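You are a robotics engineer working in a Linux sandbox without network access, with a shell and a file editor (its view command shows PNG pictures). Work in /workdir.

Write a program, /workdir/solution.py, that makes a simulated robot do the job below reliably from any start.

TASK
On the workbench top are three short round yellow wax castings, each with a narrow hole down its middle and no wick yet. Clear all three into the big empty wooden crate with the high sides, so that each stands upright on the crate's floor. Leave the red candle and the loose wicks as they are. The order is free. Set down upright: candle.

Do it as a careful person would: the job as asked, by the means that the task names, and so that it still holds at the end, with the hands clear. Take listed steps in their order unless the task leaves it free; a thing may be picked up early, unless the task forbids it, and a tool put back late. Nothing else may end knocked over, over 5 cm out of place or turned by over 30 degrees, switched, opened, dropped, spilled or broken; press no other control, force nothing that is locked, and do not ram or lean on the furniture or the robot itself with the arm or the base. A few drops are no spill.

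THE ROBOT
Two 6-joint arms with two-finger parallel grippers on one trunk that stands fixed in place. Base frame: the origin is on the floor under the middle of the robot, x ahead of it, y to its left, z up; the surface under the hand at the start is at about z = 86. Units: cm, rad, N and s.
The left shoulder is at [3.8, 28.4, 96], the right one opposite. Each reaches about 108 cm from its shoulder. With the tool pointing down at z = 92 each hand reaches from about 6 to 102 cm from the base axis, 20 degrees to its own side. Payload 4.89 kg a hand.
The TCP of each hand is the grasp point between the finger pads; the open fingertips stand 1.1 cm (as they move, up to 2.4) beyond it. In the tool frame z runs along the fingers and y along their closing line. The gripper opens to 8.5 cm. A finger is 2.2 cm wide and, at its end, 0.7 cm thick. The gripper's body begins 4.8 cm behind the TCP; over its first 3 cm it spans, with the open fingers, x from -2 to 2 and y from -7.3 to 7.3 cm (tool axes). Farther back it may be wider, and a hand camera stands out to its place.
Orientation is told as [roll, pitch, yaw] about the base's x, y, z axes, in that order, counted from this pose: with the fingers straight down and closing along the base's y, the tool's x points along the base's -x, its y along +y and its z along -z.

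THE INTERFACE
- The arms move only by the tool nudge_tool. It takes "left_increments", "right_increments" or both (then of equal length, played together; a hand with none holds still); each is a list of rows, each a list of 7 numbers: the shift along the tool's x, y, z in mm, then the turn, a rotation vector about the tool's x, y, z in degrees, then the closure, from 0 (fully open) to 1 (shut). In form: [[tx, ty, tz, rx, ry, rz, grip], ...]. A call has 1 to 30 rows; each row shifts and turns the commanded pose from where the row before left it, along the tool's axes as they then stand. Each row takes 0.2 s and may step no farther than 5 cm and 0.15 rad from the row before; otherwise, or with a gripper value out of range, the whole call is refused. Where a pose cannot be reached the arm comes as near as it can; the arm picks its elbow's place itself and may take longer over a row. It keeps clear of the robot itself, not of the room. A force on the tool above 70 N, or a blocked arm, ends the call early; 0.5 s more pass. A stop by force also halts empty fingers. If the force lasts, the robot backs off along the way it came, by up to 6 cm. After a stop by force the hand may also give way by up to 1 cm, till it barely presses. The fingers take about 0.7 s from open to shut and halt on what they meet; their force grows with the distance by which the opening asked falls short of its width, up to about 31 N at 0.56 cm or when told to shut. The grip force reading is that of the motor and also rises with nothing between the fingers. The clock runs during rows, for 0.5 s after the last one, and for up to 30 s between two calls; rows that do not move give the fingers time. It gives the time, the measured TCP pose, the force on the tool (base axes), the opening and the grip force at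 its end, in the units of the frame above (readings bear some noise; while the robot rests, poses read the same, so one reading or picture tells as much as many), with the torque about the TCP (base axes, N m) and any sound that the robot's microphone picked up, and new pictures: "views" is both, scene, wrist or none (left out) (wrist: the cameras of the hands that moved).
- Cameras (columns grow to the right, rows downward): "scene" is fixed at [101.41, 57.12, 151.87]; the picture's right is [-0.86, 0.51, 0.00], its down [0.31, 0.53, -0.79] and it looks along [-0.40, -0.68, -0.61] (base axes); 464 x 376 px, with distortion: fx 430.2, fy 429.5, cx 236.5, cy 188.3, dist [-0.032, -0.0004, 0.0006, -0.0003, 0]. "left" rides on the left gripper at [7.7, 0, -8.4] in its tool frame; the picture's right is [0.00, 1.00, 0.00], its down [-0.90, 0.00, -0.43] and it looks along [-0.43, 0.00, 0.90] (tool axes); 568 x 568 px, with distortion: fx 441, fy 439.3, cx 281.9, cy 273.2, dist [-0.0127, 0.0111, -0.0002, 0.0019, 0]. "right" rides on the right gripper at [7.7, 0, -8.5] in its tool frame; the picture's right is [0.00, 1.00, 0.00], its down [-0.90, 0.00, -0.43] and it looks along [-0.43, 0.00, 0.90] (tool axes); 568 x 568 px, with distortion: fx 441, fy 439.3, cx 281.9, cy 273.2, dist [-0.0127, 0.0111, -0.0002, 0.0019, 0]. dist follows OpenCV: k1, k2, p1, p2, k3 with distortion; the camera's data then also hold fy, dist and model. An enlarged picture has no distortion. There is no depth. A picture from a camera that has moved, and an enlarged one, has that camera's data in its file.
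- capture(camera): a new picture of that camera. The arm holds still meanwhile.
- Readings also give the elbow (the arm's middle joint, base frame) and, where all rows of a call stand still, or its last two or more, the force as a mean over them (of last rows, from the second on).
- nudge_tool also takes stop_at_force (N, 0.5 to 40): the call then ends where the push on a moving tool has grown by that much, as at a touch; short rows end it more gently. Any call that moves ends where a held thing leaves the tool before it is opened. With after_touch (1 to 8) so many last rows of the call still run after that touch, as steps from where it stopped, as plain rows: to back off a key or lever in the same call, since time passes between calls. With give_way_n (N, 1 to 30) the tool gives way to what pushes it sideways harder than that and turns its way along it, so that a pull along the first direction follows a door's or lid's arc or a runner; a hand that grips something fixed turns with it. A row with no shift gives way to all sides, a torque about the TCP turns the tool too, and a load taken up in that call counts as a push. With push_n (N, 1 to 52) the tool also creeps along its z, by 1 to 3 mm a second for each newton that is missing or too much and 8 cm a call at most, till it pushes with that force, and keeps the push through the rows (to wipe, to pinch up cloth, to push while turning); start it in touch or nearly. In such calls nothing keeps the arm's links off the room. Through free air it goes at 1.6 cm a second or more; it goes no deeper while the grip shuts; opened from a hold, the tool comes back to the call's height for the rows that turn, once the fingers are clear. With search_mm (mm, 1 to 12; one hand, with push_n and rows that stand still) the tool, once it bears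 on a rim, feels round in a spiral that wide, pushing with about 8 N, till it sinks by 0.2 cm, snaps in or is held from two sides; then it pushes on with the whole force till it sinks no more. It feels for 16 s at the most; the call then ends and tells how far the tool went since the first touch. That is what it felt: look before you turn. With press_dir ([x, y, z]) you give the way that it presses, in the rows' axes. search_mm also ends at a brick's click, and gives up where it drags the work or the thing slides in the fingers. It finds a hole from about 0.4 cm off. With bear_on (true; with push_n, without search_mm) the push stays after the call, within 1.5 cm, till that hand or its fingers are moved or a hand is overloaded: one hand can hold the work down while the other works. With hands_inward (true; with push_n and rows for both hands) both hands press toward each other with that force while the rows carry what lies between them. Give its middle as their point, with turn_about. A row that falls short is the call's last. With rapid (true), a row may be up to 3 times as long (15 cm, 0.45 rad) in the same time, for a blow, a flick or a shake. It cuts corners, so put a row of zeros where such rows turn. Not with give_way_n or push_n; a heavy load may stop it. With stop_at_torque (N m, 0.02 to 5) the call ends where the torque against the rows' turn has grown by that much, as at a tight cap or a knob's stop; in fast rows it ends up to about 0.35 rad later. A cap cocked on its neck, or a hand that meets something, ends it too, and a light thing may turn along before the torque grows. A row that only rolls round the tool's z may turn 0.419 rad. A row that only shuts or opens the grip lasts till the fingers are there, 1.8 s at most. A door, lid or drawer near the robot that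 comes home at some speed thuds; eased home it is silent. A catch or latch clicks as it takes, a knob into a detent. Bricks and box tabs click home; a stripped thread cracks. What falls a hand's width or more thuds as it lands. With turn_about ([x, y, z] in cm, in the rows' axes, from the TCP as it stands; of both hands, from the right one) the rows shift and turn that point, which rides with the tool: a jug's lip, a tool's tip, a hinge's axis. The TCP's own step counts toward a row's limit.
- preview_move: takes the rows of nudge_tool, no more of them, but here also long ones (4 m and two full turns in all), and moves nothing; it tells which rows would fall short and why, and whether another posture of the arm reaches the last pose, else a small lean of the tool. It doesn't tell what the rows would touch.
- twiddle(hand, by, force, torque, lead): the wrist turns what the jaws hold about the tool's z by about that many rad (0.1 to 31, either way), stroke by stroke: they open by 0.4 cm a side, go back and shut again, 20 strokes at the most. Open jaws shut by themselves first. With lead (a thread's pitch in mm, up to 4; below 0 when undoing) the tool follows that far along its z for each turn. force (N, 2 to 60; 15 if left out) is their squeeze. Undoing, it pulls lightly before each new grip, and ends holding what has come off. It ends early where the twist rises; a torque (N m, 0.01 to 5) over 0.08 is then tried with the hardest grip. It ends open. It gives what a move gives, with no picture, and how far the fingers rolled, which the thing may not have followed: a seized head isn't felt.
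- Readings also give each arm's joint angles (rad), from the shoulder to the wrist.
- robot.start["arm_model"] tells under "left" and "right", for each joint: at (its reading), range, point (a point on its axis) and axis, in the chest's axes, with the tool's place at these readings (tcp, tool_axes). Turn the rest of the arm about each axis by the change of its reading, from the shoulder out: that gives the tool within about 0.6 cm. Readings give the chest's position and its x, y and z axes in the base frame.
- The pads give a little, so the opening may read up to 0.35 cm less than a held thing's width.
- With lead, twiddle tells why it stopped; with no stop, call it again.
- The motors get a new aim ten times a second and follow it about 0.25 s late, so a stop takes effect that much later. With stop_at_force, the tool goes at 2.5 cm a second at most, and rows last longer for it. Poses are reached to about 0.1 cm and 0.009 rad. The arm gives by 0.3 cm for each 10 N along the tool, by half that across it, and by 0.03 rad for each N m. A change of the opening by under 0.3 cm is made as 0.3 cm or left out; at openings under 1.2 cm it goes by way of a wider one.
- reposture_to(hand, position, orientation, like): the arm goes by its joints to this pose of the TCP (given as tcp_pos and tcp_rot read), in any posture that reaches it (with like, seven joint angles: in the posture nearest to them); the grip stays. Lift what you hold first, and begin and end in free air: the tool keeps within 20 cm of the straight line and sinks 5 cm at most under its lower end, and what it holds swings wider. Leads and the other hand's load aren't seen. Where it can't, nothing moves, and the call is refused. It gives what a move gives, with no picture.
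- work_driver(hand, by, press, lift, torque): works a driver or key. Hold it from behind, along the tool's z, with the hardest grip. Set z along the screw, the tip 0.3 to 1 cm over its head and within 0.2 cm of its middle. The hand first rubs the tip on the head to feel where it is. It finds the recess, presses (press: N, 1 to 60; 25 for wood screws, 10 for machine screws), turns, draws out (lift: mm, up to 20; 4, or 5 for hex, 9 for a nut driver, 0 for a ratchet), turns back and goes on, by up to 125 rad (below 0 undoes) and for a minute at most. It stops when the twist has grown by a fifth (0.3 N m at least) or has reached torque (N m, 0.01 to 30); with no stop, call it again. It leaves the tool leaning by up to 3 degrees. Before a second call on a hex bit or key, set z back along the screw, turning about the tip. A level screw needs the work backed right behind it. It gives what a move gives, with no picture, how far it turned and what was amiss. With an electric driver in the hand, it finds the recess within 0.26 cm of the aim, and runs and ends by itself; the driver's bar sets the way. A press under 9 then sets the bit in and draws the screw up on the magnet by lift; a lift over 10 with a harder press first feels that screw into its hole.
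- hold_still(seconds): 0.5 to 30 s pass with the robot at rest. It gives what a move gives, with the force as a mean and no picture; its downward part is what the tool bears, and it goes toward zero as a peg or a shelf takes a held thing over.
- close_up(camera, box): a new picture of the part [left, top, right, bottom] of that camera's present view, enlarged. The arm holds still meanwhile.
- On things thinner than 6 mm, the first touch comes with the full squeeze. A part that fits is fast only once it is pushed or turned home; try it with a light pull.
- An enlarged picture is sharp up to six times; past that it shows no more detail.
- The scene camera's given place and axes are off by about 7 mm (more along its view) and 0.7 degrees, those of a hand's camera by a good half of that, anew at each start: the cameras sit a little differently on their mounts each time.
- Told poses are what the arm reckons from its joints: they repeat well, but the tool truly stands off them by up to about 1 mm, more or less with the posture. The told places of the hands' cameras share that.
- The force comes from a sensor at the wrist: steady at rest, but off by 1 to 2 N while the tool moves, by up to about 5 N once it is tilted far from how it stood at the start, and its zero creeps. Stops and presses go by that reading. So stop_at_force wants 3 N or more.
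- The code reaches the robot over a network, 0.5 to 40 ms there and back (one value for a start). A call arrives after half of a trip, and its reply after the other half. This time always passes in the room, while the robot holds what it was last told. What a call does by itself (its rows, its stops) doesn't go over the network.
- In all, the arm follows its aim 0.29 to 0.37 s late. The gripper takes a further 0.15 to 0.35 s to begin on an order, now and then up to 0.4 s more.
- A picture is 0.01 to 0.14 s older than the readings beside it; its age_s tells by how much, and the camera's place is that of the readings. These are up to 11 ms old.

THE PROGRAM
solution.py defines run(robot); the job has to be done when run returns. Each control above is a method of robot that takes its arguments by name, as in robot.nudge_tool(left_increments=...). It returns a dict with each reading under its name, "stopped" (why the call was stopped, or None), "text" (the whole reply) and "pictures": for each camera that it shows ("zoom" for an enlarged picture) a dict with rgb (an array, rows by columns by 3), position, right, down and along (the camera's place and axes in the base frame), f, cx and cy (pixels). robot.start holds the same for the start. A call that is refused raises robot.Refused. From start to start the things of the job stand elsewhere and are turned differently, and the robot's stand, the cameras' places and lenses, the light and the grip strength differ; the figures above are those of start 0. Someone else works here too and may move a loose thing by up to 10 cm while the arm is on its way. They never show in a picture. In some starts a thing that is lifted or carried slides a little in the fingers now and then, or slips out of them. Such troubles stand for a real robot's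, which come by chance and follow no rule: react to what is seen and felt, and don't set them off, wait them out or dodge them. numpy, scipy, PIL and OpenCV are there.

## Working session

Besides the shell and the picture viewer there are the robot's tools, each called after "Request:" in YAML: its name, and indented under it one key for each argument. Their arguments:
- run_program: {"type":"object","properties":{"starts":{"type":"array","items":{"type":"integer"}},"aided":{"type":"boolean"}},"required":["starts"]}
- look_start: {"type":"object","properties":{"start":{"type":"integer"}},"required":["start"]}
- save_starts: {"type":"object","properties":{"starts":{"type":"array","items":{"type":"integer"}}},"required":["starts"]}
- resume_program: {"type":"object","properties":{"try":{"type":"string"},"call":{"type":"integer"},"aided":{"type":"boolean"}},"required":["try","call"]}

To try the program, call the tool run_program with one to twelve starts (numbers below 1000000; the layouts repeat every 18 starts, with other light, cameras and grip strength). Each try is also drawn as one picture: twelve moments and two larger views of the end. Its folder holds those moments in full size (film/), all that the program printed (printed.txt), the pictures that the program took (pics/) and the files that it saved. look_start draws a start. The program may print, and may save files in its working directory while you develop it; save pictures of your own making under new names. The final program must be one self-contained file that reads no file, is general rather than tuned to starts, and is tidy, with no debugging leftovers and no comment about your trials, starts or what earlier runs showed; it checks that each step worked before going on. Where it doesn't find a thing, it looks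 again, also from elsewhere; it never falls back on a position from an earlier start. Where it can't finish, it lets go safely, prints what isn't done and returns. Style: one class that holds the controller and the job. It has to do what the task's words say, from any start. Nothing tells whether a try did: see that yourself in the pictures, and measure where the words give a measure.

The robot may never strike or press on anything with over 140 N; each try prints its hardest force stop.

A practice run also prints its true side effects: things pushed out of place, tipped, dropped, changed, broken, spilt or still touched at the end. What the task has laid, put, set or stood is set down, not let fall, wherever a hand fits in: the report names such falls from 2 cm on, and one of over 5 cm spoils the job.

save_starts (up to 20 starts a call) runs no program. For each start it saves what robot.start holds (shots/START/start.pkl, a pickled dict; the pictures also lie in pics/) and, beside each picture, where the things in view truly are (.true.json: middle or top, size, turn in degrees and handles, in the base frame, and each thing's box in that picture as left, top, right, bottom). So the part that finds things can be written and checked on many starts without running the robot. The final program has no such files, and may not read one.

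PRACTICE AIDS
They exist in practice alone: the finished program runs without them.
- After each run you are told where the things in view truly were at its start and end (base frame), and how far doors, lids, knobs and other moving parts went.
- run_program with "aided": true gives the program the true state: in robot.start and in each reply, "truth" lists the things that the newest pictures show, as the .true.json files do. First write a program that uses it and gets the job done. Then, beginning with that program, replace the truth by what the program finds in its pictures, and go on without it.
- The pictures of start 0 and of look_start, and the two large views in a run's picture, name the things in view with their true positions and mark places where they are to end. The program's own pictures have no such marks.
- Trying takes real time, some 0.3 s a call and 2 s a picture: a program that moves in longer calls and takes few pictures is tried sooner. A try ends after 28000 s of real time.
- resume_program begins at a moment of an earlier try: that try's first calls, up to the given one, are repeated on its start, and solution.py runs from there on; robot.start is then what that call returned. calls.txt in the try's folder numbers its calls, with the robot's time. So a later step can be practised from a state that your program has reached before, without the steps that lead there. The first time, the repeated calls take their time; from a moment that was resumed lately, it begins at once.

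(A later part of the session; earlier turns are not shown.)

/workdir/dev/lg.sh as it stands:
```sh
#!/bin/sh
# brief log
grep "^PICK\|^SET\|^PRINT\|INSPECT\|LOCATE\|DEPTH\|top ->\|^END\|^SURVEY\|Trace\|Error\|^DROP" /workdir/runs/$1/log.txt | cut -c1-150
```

Request:
run_program:
  starts: [3,4,7,9]
  aided: true

```text
start 3: the program ran to its end; ended at 555 s after 355 calls; force stops 0; side effects: none; picture: runs/011_start3/film.png
truly, at the start (base frame, cm): unwicked candle middle [86.8, 3.0, 89.0], turned -90.0 degrees; unwicked candle middle [86.4, -2.6, 89.0], turned -59.0 degrees; unwicked candle middle [85.4, -10.2, 89.0], turned 91.0 degrees; kitchen scale middle [63.0, -40.0, 86.9], turned -93.0 degrees; kitchen scale tare button middle [54.1, -45.1, 87.9], slid to -0.0 (shut 0.0, open 0.2); wicked tealight cup middle [63.1, -17.3, 87.3], turned -90.0 degrees; wicked tealight cup middle [56.9, -17.3, 87.3], turned -90.0 degrees; nail middle [57.7, 5.8, 90.2], turned -90.0 degrees; long gas lighter middle [84.5, -25.0, 87.0], turned -90.0 degrees; nail middle [63.3, 5.8, 90.2], turned -90.0 degrees; lighter trigger middle [82.8, -25.0, 88.4], slid to -0.0 (shut 0.0, open 0.5); first mould cavity middle [57.7, 5.8, 87.1], slid to -0.0 (shut 0.0, open 0.0); nail middle [57.7, 0.2, 90.2], turned -90.0 degrees; silicone candle mould middle [60.5, 3.0, 89.4], turned -90.0 degrees; wicked tealight cup middle [62.7, -11.5, 87.3], turned -90.0 degrees; wicked tealight cup middle [56.5, -11.5, 87.3], turned -90.0 degrees
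truly, at the end (base frame, cm): unwicked candle middle [33.9, -13.0, 89.0], turned 137.0 degrees; wax crate top [35.5, -6.7, 86.3], turned 97.0 degrees; unwicked candle middle [32.5, 1.5, 89.0], turned 20.0 degrees; unwicked candle middle [37.3, -4.9, 89.0], turned 51.0 degrees; enamel saucepan middle [65.6, 49.5, 90.4], turned 52.0 degrees; wax crate middle [35.5, -6.7, 89.5], turned 97.0 degrees; probe thermometer middle [72.5, 32.8, 86.6], turned 167.0 degrees; thermometer unit key middle [79.4, 32.5, 87.1], slid to -0.0 (shut 0.0, open 0.1); thermometer on-off key middle [78.6, 29.1, 87.1], slid to -0.0 (shut 0.0, open 0.1); battery cap middle [77.1, 28.2, 87.0], turned 167.0 degrees; silicone candle mould middle [60.5, 3.0, 89.4], turned -90.0 degrees; nail middle [63.3, 0.2, 90.2], turned -90.0 degrees; wicked tealight cup middle [56.5, -11.5, 87.3], turned -90.0 degrees; first mould cavity middle [57.7, 5.8, 87.1], slid to -0.0 (shut 0.0, open 0.0); wicked tealight cup middle [56.9, -17.3, 87.3], turned -90.0 degrees; fourth mould cavity middle [63.3, 0.2, 87.1], slid to -0.0 (shut 0.0, open 0.0)
truly, parts that move: kitchen scale tare button slides from 0 (shut) to 2 (open) mm: -0 at the start, -0 to -0 on the way, -0 at the end; lighter trigger slides from 0 (shut) to 5 (open) mm: -0 at the start, -0 to -0 on the way, -0 at the end; first mould cavity slides from 0 (shut) to 0 (open) mm: -0 at the start, -0 to -0 on the way, -0 at the end; third mould cavity slides from 0 (shut) to 0 (open) mm: -0 at the start, -0 to -0 on the way, -0 at the end; fourth mould cavity slides from 0 (shut) to 0 (open) mm: -0 at the start, -0 to -0 on the way, -0 at the end; second mould cavity slides from 0 (shut) to 0 (open) mm: -0 at the start, -0 to -0 on the way, -0 at the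 end; thermometer unit key slides from 0 (shut) to 1 (open) mm: -0 at the start, -0 to -0 on the way, -0 at the end; thermometer on-off key slides from 0 (shut) to 1 (open) mm: -0 at the start, -0 to -0 on the way, -0 at the end
Looking again: the casting slipped out of the fingers.
Looking again: the casting slipped out of the fingers.
Looking closer: no safe grip was found.
Looking closer: no safe grip was found.
Looking closer: no safe grip was found.
Looking closer: no safe grip was found.
Looking closer: no safe grip was found.
Looking again: the fingers met something on the way down.
Looking again: the crate was not found.
Looking closer: no safe grip was found.
All three castings stand upright in the crate.

start 4: the program ran to its end; ended at 1651 s after 1111 calls; force stops 0; side effects: blank tipped; tealight was pushed out of place; blank was dropped, not set down; picture: runs/011_start4/film.png
truly, at the start (base frame, cm): unwicked candle middle [86.8, -2.0, 89.0], turned -90.0 degrees; wax crate top [39.0, -15.0, 86.3], turned -90.0 degrees; unwicked candle middle [86.4, -7.6, 89.0], turned -59.0 degrees; unwicked candle middle [86.4, -15.7, 89.0], turned -6.0 degrees; wicked tealight cup middle [56.9, -22.3, 87.3], turned -90.0 degrees; wicked tealight cup middle [56.5, -16.5, 87.3], turned -90.0 degrees; wax crate middle [39.0, -15.0, 89.5], turned -90.0 degrees; wicked tealight cup middle [63.1, -22.3, 87.3], turned -90.0 degrees; wicked tealight cup middle [62.7, -16.5, 87.3], turned -90.0 degrees; nail middle [57.7, 0.8, 90.2], turned -90.0 degrees; nail middle [57.7, -4.8, 90.2], turned -90.0 degrees; nail middle [63.3, -4.8, 90.2], turned -90.0 degrees; nail middle [63.3, 0.8, 90.2], turned -90.0 degrees; second mould cavity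 middle [57.7, -4.8, 87.1], slid to -0.0 (shut 0.0, open 0.0); first mould cavity middle [57.7, 0.8, 87.1], slid to -0.0 (shut 0.0, open 0.0); silicone candle mould middle [60.5, -2.0, 89.4], turned -90.0 degrees
truly, at the end (base frame, cm): unwicked candle middle [37.1, -23.3, 89.0], turned -150.0 degrees; wax crate top [39.0, -15.0, 86.3], turned -90.0 degrees; unwicked candle middle [57.1, -18.5, 87.8], turned -84.0 degrees; unwicked candle middle [36.8, -8.6, 89.0], turned 33.0 degrees; wax crate middle [39.0, -15.0, 89.5], turned -90.0 degrees; wicked tealight cup middle [56.9, -22.4, 87.3], turned -90.0 degrees; enamel saucepan middle [65.6, 44.5, 90.4], turned 52.0 degrees; nail middle [57.7, -4.8, 90.2], turned -90.0 degrees; wicked tealight cup middle [59.7, -11.4, 87.3], turned -80.0 degrees; wicked tealight cup middle [62.7, -16.5, 87.3], turned -90.0 degrees; nail middle [57.7, 0.8, 90.2], turned -90.0 degrees; wicked tealight cup middle [63.1, -22.3, 87.3], turned -90.0 degrees; silicone candle mould middle [60.5, -2.0, 89.4], turned -90.0 degrees; nail middle [63.3, -4.8, 90.2], turned -90.0 degrees; nail middle [63.3, 0.8, 90.2], turned -90.0 degrees; probe thermometer middle [72.5, 27.8, 86.6], turned 167.0 degrees
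truly, parts that move: second mould cavity slides from 0 (shut) to 0 (open) mm: -0 at the start, -0 to -0 on the way, -0 at the end; first mould cavity slides from 0 (shut) to 0 (open) mm: -0 at the start, -0 to -0 on the way, -0 at the end; lighter trigger slides from 0 (shut) to 5 (open) mm: -0 at the start, -0 to -0 on the way, -0 at the end; third mould cavity slides from 0 (shut) to 0 (open) mm: -0 at the start, -0 to -0 on the way, -0 at the end; fourth mould cavity slides from 0 (shut) to 0 (open) mm: -0 at the start, -0 to -0 on the way, -0 at the end; thermometer on-off key slides from 0 (shut) to 1 (open) mm: -0 at the start, -0 to -0 on the way, -0 at the end; dial turns from 0 (shut) to 355 (open) degrees: 0 at the start, 0 to 0 on the way, 0 at the end; kitchen scale tare button slides from 0 (shut) to 2 (open) mm: -0 at the start, -0 to -0 on the way, -0 at the end
Looking again: the casting slipped out of the fingers.
Looking again: the casting slipped out of the fingers.
Looking closer: no safe grip was found.
Looking closer: no safe grip was found.
Looking closer: no safe grip was found.
Looking closer: no safe grip was found.
Looking closer: no safe grip was found.
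Looking closer: no safe grip was found.
Looking closer: no safe grip was found.
Looking closer: no safe grip was found.
Looking closer: no safe grip was found.
Looking closer: no safe grip was found.
Looking closer: no safe grip was found.
Looking closer: no safe grip was found.
Looking closer: no safe grip was found.
Looking closer: no safe grip was found.
Looking closer: no safe grip was found.
Looking closer: no safe grip was found.
Looking closer: no safe grip was found.
Looking closer: no safe grip was found.
Looking closer: no safe grip was found.
Looking closer: no safe grip was found.
Looking closer: no safe grip was found.
Looking closer: no safe grip was found.
Looking closer: no safe grip was found.
Not done: 1 of the 3 castings were set upright in the crate, and the job could not be finished and confirmed.

start 7: the program ran to its end; ended at 410 s after 277 calls; force stops 0; side effects: none; picture: runs/011_start7/film.png
truly, at the start (base frame, cm): unwicked candle middle [91.8, 13.0, 89.0], turned -90.0 degrees; wax crate top [44.0, 0.0, 86.3], turned -90.0 degrees; unwicked candle middle [91.4, 7.4, 89.0], turned -59.0 degrees; unwicked candle middle [89.4, 0.8, 89.0], turned -10.0 degrees; nail middle [62.7, 15.8, 90.2], turned -90.0 degrees; nail middle [68.3, 15.8, 90.2], turned -90.0 degrees; nail middle [62.7, 10.2, 90.2], turned -90.0 degrees; silicone candle mould middle [65.5, 13.0, 89.4], turned -90.0 degrees; first mould cavity middle [62.7, 15.8, 87.1], slid to -0.0 (shut 0.0, open 0.0); nail middle [68.3, 10.2, 90.2], turned -90.0 degrees; third mould cavity middle [68.3, 15.8, 87.1], slid to -0.0 (shut 0.0, open 0.0); second mould cavity middle [62.7, 10.2, 87.1], slid to -0.0 (shut 0.0, open 0.0); kitchen scale tare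 button middle [59.1, -35.1, 87.9], slid to -0.0 (shut 0.0, open 0.2); fourth mould cavity middle [68.3, 10.2, 87.1], slid to -0.0 (shut 0.0, open 0.0); wicked tealight cup middle [61.9, -7.3, 87.3], turned -90.0 degrees; kitchen scale middle [68.0, -30.0, 86.9], turned -93.0 degrees
truly, at the end (base frame, cm): unwicked candle middle [41.7, -7.7, 89.0], turned -70.0 degrees; wax crate top [44.0, 0.0, 86.3], turned -90.0 degrees; unwicked candle middle [39.7, 8.2, 89.0], turned -116.0 degrees; unwicked candle middle [43.5, 1.8, 89.0], turned 49.0 degrees; enamel saucepan middle [70.6, 59.5, 90.4], turned 52.0 degrees; wax crate middle [44.0, 0.0, 89.5], turned -90.0 degrees; probe thermometer middle [77.5, 42.8, 86.6], turned 167.0 degrees; battery cap middle [82.1, 38.2, 87.0], turned 167.0 degrees; nail middle [62.7, 10.2, 90.2], turned -90.0 degrees; wicked tealight cup middle [61.5, -1.5, 87.3], turned -90.0 degrees; wicked tealight cup middle [61.9, -7.3, 87.3], turned -90.0 degrees; nail middle [62.7, 15.8, 90.2], turned -90.0 degrees; second mould cavity middle [62.7, 10.2, 87.1], slid to -0.0 (shut 0.0, open 0.0); wicked tealight cup middle [67.7, -1.5, 87.3], turned -90.0 degrees; wicked tealight cup middle [68.1, -7.3, 87.3], turned -90.0 degrees; silicone candle mould middle [65.5, 13.0, 89.4], turned -90.0 degrees
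truly, parts that move: first mould cavity slides from 0 (shut) to 0 (open) mm: -0 at the start, -0 to -0 on the way, -0 at the end; third mould cavity slides from 0 (shut) to 0 (open) mm: -0 at the start, -0 to -0 on the way, -0 at the end; second mould cavity slides from 0 (shut) to 0 (open) mm: -0 at the start, -0 to -0 on the way, -0 at the end; kitchen scale tare button slides from 0 (shut) to 2 (open) mm: -0 at the start, -0 to -0 on the way, -0 at the end; fourth mould cavity slides from 0 (shut) to 0 (open) mm: -0 at the start, -0 to -0 on the way, -0 at the end; lighter trigger slides from 0 (shut) to 5 (open) mm: -0 at the start, -0 to -0 on the way, -0 at the end; thermometer on-off key slides from 0 (shut) to 1 (open) mm: -0 at the start, -0 to -0 on the way, -0 at the end; thermometer unit key slides from 0 (shut) to 1 (open) mm: -0 at the start, -0 to -0 on the way, -0 at the end
Looking again: the casting slipped out of the fingers.
Looking again: the casting slipped out of the fingers.
solution.py:288: RuntimeWarning: invalid value encountered in divide
  total += gain / np.maximum((shown * silhouette).sum(1), 0.6 * silhouette.sum(1))
All three castings stand upright in the crate.

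start 9: the program ran to its end; ended at 341 s after 215 calls; force stops 0; side effects: none; picture: runs/011_start9/film.png
truly, at the start (base frame, cm): unwicked candle middle [81.8, -2.0, 89.0], turned -90.0 degrees; wax crate top [32.6, -4.2, 86.3], turned 90.0 degrees; unwicked candle middle [81.4, -7.6, 89.0], turned -59.0 degrees; unwicked candle middle [81.0, -13.2, 89.0], turned -28.0 degrees; nail middle [52.7, 0.8, 90.2], turned -90.0 degrees; nail middle [58.3, 0.8, 90.2], turned -90.0 degrees; silicone candle mould middle [55.5, -2.0, 89.4], turned -90.0 degrees; nail middle [52.7, -4.8, 90.2], turned -90.0 degrees; nail middle [58.3, -4.8, 90.2], turned -90.0 degrees; first mould cavity middle [52.7, 0.8, 87.1], slid to -0.0 (shut 0.0, open 0.0); third mould cavity middle [58.3, 0.8, 87.1], slid to -0.0 (shut 0.0, open 0.0); wicked tealight cup middle [58.1, -22.3, 87.3], turned -90.0 degrees; wicked tealight cup middle [51.9, -22.3, 87.3], turned -90.0 degrees; wicked tealight cup middle [57.7, -16.5, 87.3], turned -90.0 degrees; wicked tealight cup middle [51.5, -16.5, 87.3], turned -90.0 degrees; second mould cavity middle [52.7, -4.8, 87.1], slid to -0.0 (shut 0.0, open 0.0)
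truly, at the end (base frame, cm): unwicked candle middle [34.9, -4.1, 89.0], turned -30.0 degrees; wax crate top [32.6, -4.2, 86.3], turned 90.0 degrees; unwicked candle middle [30.8, 3.7, 89.0], turned -9.0 degrees; unwicked candle middle [30.8, -12.1, 89.0], turned -152.0 degrees; wax crate middle [32.6, -4.2, 89.5], turned 90.0 degrees; kitchen scale middle [58.0, -45.0, 86.9], turned -93.0 degrees; nail middle [52.7, -4.8, 90.2], turned -90.0 degrees; nail middle [52.7, 0.8, 90.2], turned -90.0 degrees; lighter trigger middle [77.8, -30.0, 88.4], slid to -0.0 (shut 0.0, open 0.5); long gas lighter middle [79.5, -30.0, 87.0], turned -90.0 degrees; candle dish middle [83.0, -47.0, 86.8], turned -90.0 degrees; silicone candle mould middle [55.5, -2.0, 89.4], turned -90.0 degrees; nail middle [58.3, -4.8, 90.2], turned -90.0 degrees; second mould cavity middle [52.7, -4.8, 87.1], slid to -0.0 (shut 0.0, open 0.0); nail middle [58.3, 0.8, 90.2], turned -90.0 degrees; candle snuffer middle [84.7, -36.5, 87.7], turned -90.0 degrees
truly, parts that move: first mould cavity slides from 0 (shut) to 0 (open) mm: -0 at the start, -0 to -0 on the way, -0 at the end; third mould cavity slides from 0 (shut) to 0 (open) mm: -0 at the start, -0 to -0 on the way, -0 at the end; second mould cavity slides from 0 (shut) to 0 (open) mm: -0 at the start, -0 to -0 on the way, -0 at the end; fourth mould cavity slides from 0 (shut) to 0 (open) mm: -0 at the start, -0 to -0 on the way, -0 at the end; lighter trigger slides from 0 (shut) to 5 (open) mm: -0 at the start, -0 to -0 on the way, -0 at the end; dial turns from 0 (shut) to 355 (open) degrees: 0 at the start, 0 to 0 on the way, 0 at the end; thermometer on-off key slides from 0 (shut) to 1 (open) mm: -0 at the start, -0 to -0 on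 the way, -0 at the end; thermometer unit key slides from 0 (shut) to 1 (open) mm: -0 at the start, -0 to -0 on the way, -0 at the end
Looking again: the casting slipped out of the fingers.
Looking again: the casting slipped out of the fingers.
All three castings stand upright in the crate.
```

```bash
cd /workdir/dev; b(){ ./lg.sh $1 | grep -v "^SURVEY\|DEPTH\|top ->\|^INSPECT" | sed 's/merit.*leeway//; s/PRINT Looking//' | uniq -c | cut -c6-130 | head -$2; }; echo == 3; b 011_start3 50; echo == 4; b 011_start4 30; echo == 7;  b 011_start7 30; echo == 9; b 011_start9 30; grep -h DEPTH ../runs/011_*/log.txt | awk '{printf "%s ", $2}'
```

```text
== 3
 1 PICK left [86.3, -2.3, 90.3, 100.0, 20.0] 5.8  [0.81]
 1 PICK right [85.2, -10.3, 90.3, 220.0, 20.0] 5.8  [0.96]
 1 PICK right [85.2, -7.5, 90.2, 240.0, 30.0] 5.8  [1.02]
 1 DROP at [43.9, -3.4, 100.9, -79.0, 33.0]
 1  again: the casting slipped out of the fingers.
 1   LOCATE 4 ([50.6, -3.0, 88.6], [0.0, 0.0, 1.0], 0.0) [([50.6, -3.0, 88.6], 0)]
 1   LOCATE 3 ([87.4, -2.1, 88.2], [0.83, 0.55, 0.0], 0.0) []
 1 PICK left [86.9, 2.9, 90.3, 120.0, 25.0] 5.8  [0.87]
 1 DROP at [62.7, -6.8, 100.6, 104.0, 25.0]
 1  again: the casting slipped out of the fingers.
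 1   LOCATE 3 ([86.5, -2.6, 89.0], [0.0, 0.0, 1.0], 0.0) [([86.4, -2.6, 89.0], 0)]
 1   LOCATE 3 ([73.6, -6.0, 87.8], [1.0, -0.04, 0.0], 0.0) [([73.5, -6.0, 87.9], 90)]
 1   LOCATE 3 None []
 1 PICK right [74.3, -6.1, 89.1, 178.0, -20.0] 5.8  [1.35]
 1 SET [34.7, -13.7, 90.1, 80.0, 60.0] leeway [3.3]
 1   LOCATE 2 ([34.7, -14.1, 89.0], [0.0, 0.0, 1.0], 0.0) [([34.7, -14.2, 89.0], 0)]
 1  closer: no safe grip was found.
 1   LOCATE 4 ([50.6, -2.9, 88.6], [0.0, 0.0, 1.0], 0.0) [([50.6, -3.0, 88.6], 0)]
 1  closer: no safe grip was found.
 1   LOCATE 4 ([50.6, -3.0, 88.6], [0.0, 0.0, 1.0], 0.0) [([50.6, -3.0, 88.6], 0)]
 1   LOCATE 2 ([86.4, -2.7, 89.0], [0.0, 0.0, 1.0], 0.0) [([86.4, -2.6, 89.0], 0)]
 1 PICK right [86.2, -2.8, 90.2, 220.0, 30.0] 5.8  [1.33]
 1 SET [32.7, 1.0, 90.1, 300.0, 35.0] leeway [3.1]
 1  closer: no safe grip was found.
 1   LOCATE 4 ([50.6, -3.0, 88.6], [0.0, 0.0, 1.0], 0.0) [([50.6, -3.0, 88.6], 0)]
 1  closer: no safe grip was found.
 1   LOCATE 4 ([50.6, -3.0, 88.6], [0.0, 0.0, 1.0], 0.0) [([50.6, -3.0, 88.6], 0)]
 1  closer: no safe grip was found.
 1   LOCATE 4 ([50.7, -3.1, 88.6], [0.0, 0.0, 1.0], 0.0) [([50.6, -3.0, 88.6], 0)]
 1   LOCATE 2 None []
 1 PICK right [50.8, -3.0, 89.9, 40.0, 20.0] 5.8  [0.27]
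 1  again: the fingers met something on the way down.
 1  again: the crate was not found.
 1   LOCATE 2 ([34.7, -14.2, 89.0], [0.0, 0.0, 1.0], 0.0) [([34.7, -14.2, 89.0], 0)]
 1 PICK right [34.9, -14.2, 90.2, 10.0, 30.0] 5.8  [1.94]
 1 SET [34.5, -13.0, 90.2, 0.0, 35.0] leeway [2.83]
 1 PICK right [50.7, -3.1, 89.9, 190.0, 25.0] 5.8  [1.08]
 1  closer: no safe grip was found.
 1   LOCATE 4 ([50.7, -3.0, 88.6], [0.0, 0.0, 1.0], 0.0) [([50.6, -3.0, 88.6], 0)]
 1 PICK right [50.5, -3.0, 90.9, 180.0, 30.0] 5.8  [0.76]
 1 SET [37.2, -4.2, 91.5, 100.0, 35.0] leeway [2.35]
 1 PRINT All three castings stand upright in the crate.
 1 END clock 555.4 cpu 54
== 4
 1 PICK left [86.9, -2.0, 90.2, 100.0, 30.0] 5.8  [0.28]
 1 PICK right [86.4, -8.1, 90.3, 260.0, 20.0] 5.8  [0.8]
 1 DROP at [75.6, -11.9, 100.9, -90.0, 20.0]
 1  again: the casting slipped out of the fingers.
 1   LOCATE 3 ([80.3, -10.0, 89.0], [0.0, 0.0, 1.0], 0.0) [([80.3, -10.0, 89.1], 4)]
 1 PICK right [80.1, -10.0, 90.2, 160.0, 30.0] 5.8  [1.03]
 1 DROP at [48.0, -19.9, 100.6, 105.0, 33.0]
 1  again: the casting slipped out of the fingers.
 1   LOCATE 4 ([57.2, -18.4, 87.8], [1.0, 0.09, 0.0], 0.0) [([57.1, -18.5, 87.8], 90)]
 1   LOCATE 3 ([86.4, -15.8, 89.0], [0.0, 0.0, 1.0], 0.0) [([86.4, -15.7, 89.0], 0)]
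 1   LOCATE 3 ([86.8, -2.0, 89.0], [0.0, 0.0, 1.0], 0.0) [([86.8, -2.0, 89.0], 0)]
 1 PICK right [86.4, -15.9, 90.3, 230.0, 25.0] 5.8  [0.87]
 1 SET [37.0, -7.2, 90.3, 280.0, 25.0] leeway [2.38]
 1 PICK right [86.6, -1.9, 90.2, 140.0, 30.0] 5.8  [0.67]
 1 SET [37.0, -22.9, 90.5, 80.0, 30.0] leeway [2.42]
 1  closer: no safe grip was found.
 1   LOCATE 4 ([57.1, -18.4, 87.8], [0.99, 0.12, 0.0], 0.0) [([57.1, -18.5, 87.8], 90)]
 1   LOCATE 3 ([37.0, -7.0, 89.0], [0.0, 0.0, 1.0], 0.0) []
 1 PICK right [37.1, -7.2, 90.2, 280.0, 30.0] 5.8  [2.46]
 1 SET [37.0, -7.1, 90.2, 280.0, 30.0] leeway [2.4]
 1  closer: no safe grip was found.
 1   LOCATE 4 ([57.2, -18.4, 87.8], [0.99, 0.11, 0.0], 0.0) [([57.1, -18.5, 87.8], 90)]
 1   LOCATE 3 ([37.1, -6.9, 89.0], [0.0, 0.0, 1.0], 0.0) [([37.1, -6.9, 89.0], 0)]
 1   LOCATE 3 ([37.2, -23.0, 89.0], [0.0, 0.0, 1.0], 0.0) [([37.1, -23.0, 89.0], 0)]
 1 PICK right [36.9, -6.5, 90.2, 80.0, 30.0] 5.8  [1.94]
 1 SET [37.0, -8.8, 90.5, 80.0, 35.0] leeway [2.45]
 1 PICK right [37.2, -22.8, 90.2, 80.0, 30.0] 5.8  [2.55]
 1 SET [37.0, -22.7, 90.6, 80.0, 35.0] leeway [2.48]
 1  closer: no safe grip was found.
 1   LOCATE 4 ([57.1, -18.4, 87.8], [1.0, 0.09, 0.0], 0.0) [([57.1, -18.5, 87.8], 90)]
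== 7
 1 PICK left [89.8, 1.1, 90.2, 100.0, 30.0] 5.8  [1.56]
 1 DROP at [80.8, 2.4, 100.8, 100.0, 30.0]
 1  again: the casting slipped out of the fingers.
 1   LOCATE 3 ([88.6, 3.4, 89.6], [0.39, 0.53, 0.76], 0.0) [([88.6, 3.4, 89.6], 42)]
 1   LOCATE 3 ([91.9, 13.1, 89.0], [0.0, 0.0, 1.0], 0.0) []
 1 PICK right [88.5, 3.6, 90.9, 236.0, 30.0] 5.8  [1.45]
 1 SET [42.3, 1.4, 90.4, 280.0, 60.0] leeway [2.34]
 1 PICK right [91.4, 7.5, 90.2, 240.0, 30.0] 5.8  [1.21]
 1 DROP at [77.0, 4.6, 100.8, -106.0, 30.0]
 1  again: the casting slipped out of the fingers.
 1   LOCATE 3 ([77.4, 6.7, 87.8], [1.0, -0.05, 0.0], 0.0) [([77.5, 6.7, 87.9], 90)]
 1 PICK left [91.6, 13.0, 90.3, 230.0, 25.0] 5.8  [1.11]
 1 SET [41.8, -7.9, 90.2, 260.0, 25.0] leeway [1.81]
 1 PICK left [76.9, 6.7, 89.2, 357.0, 15.0] 5.8  [1.42]
 1 SET [42.1, -24.4, 89.2, 100.0, 15.0] leeway [1.0]
 1   LOCATE 3 ([42.4, -23.9, 87.8], [-0.19, 0.98, 0.0], 0.0) [([42.3, -23.9, 87.9], 90)]
 1   LOCATE 4 ([41.7, -7.8, 89.0], [0.0, 0.0, 1.0], 0.0) []
 1 PICK right [41.8, -8.0, 90.2, 290.0, 30.0] 5.8  [1.66]
 1 SET [41.8, -7.8, 90.3, 280.0, 30.0] leeway [2.22]
 1 PICK right [42.4, -24.8, 89.1, -79.0, 40.0] 5.8  [1.24]
 1 SET [44.6, -29.2, 89.3, 120.0, 35.0] leeway [1.89]
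 1   LOCATE 4 ([45.0, -29.9, 87.8], [-0.5, 0.87, 0.0], 0.0) [([44.9, -30.0, 87.9], 90)]
 1   LOCATE 4 ([42.4, 1.4, 89.0], [0.0, 0.0, 1.0], 0.0) []
 1 PICK right [42.6, 1.5, 90.2, 40.0, 30.0] 5.8  [3.51]
 1 SET [43.8, 2.3, 90.2, 40.0, 35.0] leeway [3.01]
 1 PICK right [44.9, -29.6, 89.0, 119.0, 50.0] 5.8  [1.76]
 1 SET [40.3, 7.3, 89.3, 120.0, -40.0] leeway [0.73]
 1   LOCATE 4 ([39.7, 8.3, 89.0], [0.0, 0.0, 1.0], 0.0) [([39.7, 8.2, 89.0], 0)]
 1 PRINT All three castings stand upright in the crate.
 1 END clock 410.2 cpu 39
== 9
 1 PICK right [80.9, -13.6, 90.7, 230.0, 30.0] 5.8  [1.05]
 1 PICK right [81.7, -1.8, 90.3, 140.0, 10.0] 5.8  [0.31]
 1 PICK right [81.1, -13.2, 90.3, 40.0, 0.0] 5.8  [0.35]
 1 PICK right [81.0, -12.9, 90.2, 100.0, 40.0] 5.8  [0.9]
 1 PICK right [81.0, -13.4, 90.2, 270.0, 30.0] 5.8  [0.38]
 1 DROP at [47.4, 10.4, 100.9, -68.0, 30.0]
 1  again: the casting slipped out of the fingers.
 1   LOCATE 4 ([54.3, 15.2, 87.8], [0.64, 0.77, 0.0], 0.0) [([54.2, 15.1, 87.9], 90)]
 1   LOCATE 2 ([81.6, -8.8, 89.6], [0.03, -0.51, -0.86], 0.0) []
 1 PICK right [81.5, -8.3, 90.9, 93.0, 30.0] 5.8  [1.4]
 1 PICK right [81.5, -7.8, 90.2, 250.0, 30.0] 5.8  [0.79]
 1 SET [30.7, 3.6, 90.1, 300.0, 30.0] leeway [3.17]
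 1 PICK right [81.7, -1.7, 90.2, 120.0, 30.0] 5.8  [0.92]
 1 PICK right [54.1, 15.3, 89.1, 140.0, 30.0] 7.2  [1.26]
 1 SET [68.6, 11.8, 89.0, 20.0, 0.0] leeway [2.03]
 1   LOCATE 4 ([68.9, 11.8, 87.8], [-0.36, 0.93, 0.0], 0.0) [([68.9, 11.9, 87.9], 90)]
 1   LOCATE 3 ([81.8, -2.0, 89.0], [0.0, 0.0, 1.0], 0.0) [([81.8, -2.0, 89.0], 0)]
 1 PICK left [69.3, 11.0, 89.1, -70.0, 40.0] 5.8  [1.47]
 1 SET [31.0, -11.5, 90.2, 240.0, -40.0] leeway [2.41]
 1   LOCATE 2 ([30.8, -12.1, 89.0], [0.0, 0.0, 1.0], 0.0) [([30.8, -12.1, 89.0], 0)]
 1 PICK left [81.6, -2.0, 90.7, 190.0, 30.0] 5.8  [0.96]
 1 DROP at [35.9, -2.2, 101.1, -100.0, 35.0]
 1  again: the casting slipped out of the fingers.
 1   LOCATE 3 ([38.5, 2.3, 89.0], [0.0, 0.0, 1.0], 0.0) [([38.6, 2.2, 89.0], 0)]
 1 PICK left [38.7, 2.3, 90.3, 0.0, 25.0] 5.8  [1.48]
 1 SET [35.1, -4.0, 90.1, 0.0, 25.0] leeway [3.05]
 1 PRINT All three castings stand upright in the crate.
 1 END clock 340.8 cpu 31
0.14 0.39 0.27 0.17 None 0.17 0.2 0.16 0.03 0.21 0.23 0.26 0.17 None 0.16 0.16 0.19 0.2 0.18 0.17 0.18 0.15 0.32 0.33 0.13 None 0.4 0.31 0.17 0.22 0.18 None 0.21 0.31 0.27 0.25 0.21 0.23 0.19 0.13 0.19 0.18 0.02 0.18 0.15 0.16 0.18 0.15 None 0.17 0.02 0.24 0.41 0.24 0.14 -0.01 0.17 0.29 0.16 None None 0.17 0.12 0.01 0.22 0.28 0.15 None -0.01 0.24 0.24 0.17 0.26 0.03 0.21 0.26 0.11 0.19 0.04 0.2 0.25 0.17 0.3 0.01 0.24 0.23 0.14 None 0.02 0.24 0.23 0.22 None 0.01 0.25 0.26 0.15 0.22 0.07 0.22 0.23 0.21 None 0.01 0.24 0.23 0.16 0.26 0.02 0.21 0.06 0.17 0.16 0.15 None 0.02 0.16 0.25 0.19 0.31 0.05 0.22 0.19 0.16 0.25 0.06 0.24 0.29 0.17 None 0.02 0.2 0.41 -0.06 None None 0.22 0.25 0.18 0.23 0.02 0.16 0.23 0.17 None 0.01 0.19 0.23 0.17 0.22 0.01 0.19 0.16 0.33 0.18 0.02 0.22 None 0.2 0.24 0.19 0.17 0.16 None 0.17 None 0.18 0.0 0.23 0.22 0.2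 None 0.23 -0.02 0.24 0.21 None None None None 0.34 None 0.34 -0.02 0.26 -0.1 0.22 0.16 0.17 0.16 0.23 None 0.33 None 0.16 
```

```bash
cd /workdir/dev && c(){ sed 's/, \[0.0, 0.0, 1.0\]//g; s/, 89.0\]/]/g'; }; grep "^ LOOK\|^PICK" ../runs/011_start9/log.txt | head -16 | c | cut -c1-170; echo; grep "^ LOOK\|^PICK\|^INSP\|LOCATE" ../runs/011_start7/log.txt | grep -B9 -m1 "INSPECT \[41.\|INSPECT \[42.., -[78]" | c | cut -c1-220
```

```text
 LOOK 0 []  [([32.6, -4.1], 90, [0.93, 1.0])]
 LOOK 1 [([81.6, -7.8], 'K', '*')]  [([32.6, -4.1], 90, [0.93, 1.0]), ([78.9, -8.7], 88, [1.31, 0.59])]
 LOOK 2 [([81.5, -7.9], 'K', '*'), ([81.9, -2.1], 'K', '*'), ([81.0, -13.5], 'K', '*')]  [([32.6, -4.1], 90, [0.93, 1.0]), ([79.3, -8.9], 88, [1.23, 0.89])]
PICK right [80.9, -13.6, 90.7, 230.0, 30.0] 5.8 merit 0.48 leeway [1.05]
 LOOK 3 [([81.4, -7.4], 'K', '*'), ([81.8, -1.8], 'K', '*'), ([81.0, -13.0], 'K', '*')]  
PICK right [81.7, -1.8, 90.3, 140.0, 10.0] 5.8 merit -0.07 leeway [0.31]
 LOOK 4 [([81.4, -7.6], 'K', '*'), ([81.8, -1.9], 'K', '*'), ([81.1, -13.2], 'K', '*')]  
PICK right [81.1, -13.2, 90.3, 40.0, 0.0] 5.8 merit 0.05 leeway [0.35]
 LOOK 5 [([81.5, -7.6], 'K', '*'), ([81.8, -1.9], 'K', ''), ([81.1, -13.2], 'K', '*')]  
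 LOOK 6 [([81.5, -7.6], 'K', '*'), ([81.8, -1.9], 'K', ''), ([81.0, -13.1], 'K', '*')]  
PICK right [81.0, -12.9, 90.2, 100.0, 40.0] 5.8 merit 1.21 leeway [0.9]
 LOOK 7 [([81.5, -7.6], 'K', '*'), ([81.8, -1.8], 'K', '*'), ([81.0, -13.2], 'K', '*')]  
 LOOK 8 [([81.5, -7.6], 'K', ''), ([81.8, -1.8], 'K', ''), ([81.0, -13.2], 'K', '*')]  
PICK right [81.0, -13.4, 90.2, 270.0, 30.0] 5.8 merit 0.7 leeway [0.38]
 LOOK 9 [([81.3, -7.3], 'K', '*'), ([81.6, -1.8], 'K', '*'), ([81.0, -13.1], 'K', '*')]  
 LOOK 10 [([81.4, -7.5], 'K', '*'), ([81.7, -2.0], 'K', '*'), ([81.0, -13.1], 'K', '*')]  

 LOOK 82 [([42.5, 1.2], 'P', ''), ([41.6, -7.4], 'P', '')] ('held', [-0.0, -0.0, 1.6], [-0.8, -0.01, -0.6]) 
 LOOK 83 [([42.5, 1.2], 'P', ''), ([41.6, -7.4], 'P', '')] ('held', [-0.2, 0.0, 1.7], [-0.8, -0.01, -0.6]) 
 LOOK 84 [([42.5, 1.2], 'P', ''), ([41.6, -7.4], 'P', ''), ([45.0, -30.0, 87.8], [-0.5, 0.9, 0.0], '?', '*')]  
INSPECT [45.0, -30.0, 87.8] [-0.5, 0.9, 0.0]
 LOOK 85 [([42.5, 1.0], 'P', '*'), ([41.6, -7.4], 'P', ''), ([45.0, -30.0, 87.8], [-0.5, 0.9, 0.0], '?', '*'), ([41.3, 5.9, 88.2], [-0.4, 0.9, 0.0], '?', '*'), ([40.5, -2.5, 88.2], [1.0, 0.2, 0.0], '?', '*')]  
 LOOK 87 [([42.5, 1.0], 'P', ''), ([41.6, -7.4], 'P', ''), ([44.9, -29.9, 87.8], [-0.5, 0.9, 0.0], '?', '*'), ([41.3, 5.9, 88.2], [-0.4, 0.9, 0.0], '?', ''), ([40.5, -2.5, 88.2], [1.0, 0.2, 0.0], '?', '')]  
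 LOOK 89 [([42.5, 1.0], 'P', ''), ([41.6, -7.4], 'P', ''), ([44.9, -29.8, 87.8], [-0.5, 0.9, 0.0], '?', '*'), ([41.3, 5.9, 88.2], [-0.4, 0.9, 0.0], '?', ''), ([40.5, -2.5, 88.2], [1.0, 0.2, 0.0], '?', '')]  
 LOOK 91 [([42.5, 1.0], 'P', ''), ([41.6, -7.4], 'P', ''), ([45.1, -30.0, 87.8], [-0.5, 0.9, 0.0], '?', '*'), ([41.3, 5.9, 88.2], [-0.4, 0.9, 0.0], '?', ''), ([40.5, -2.5, 88.2], [1.0, 0.2, 0.0], '?', '')]  
  LOCATE 4 ([45.0, -29.9, 87.8], [-0.5, 0.87, 0.0], 0.0) [([44.9, -30.0, 87.9], 90)]
INSPECT [41.3, 5.9, 88.2] [-0.4, 0.9, 0.0]
```

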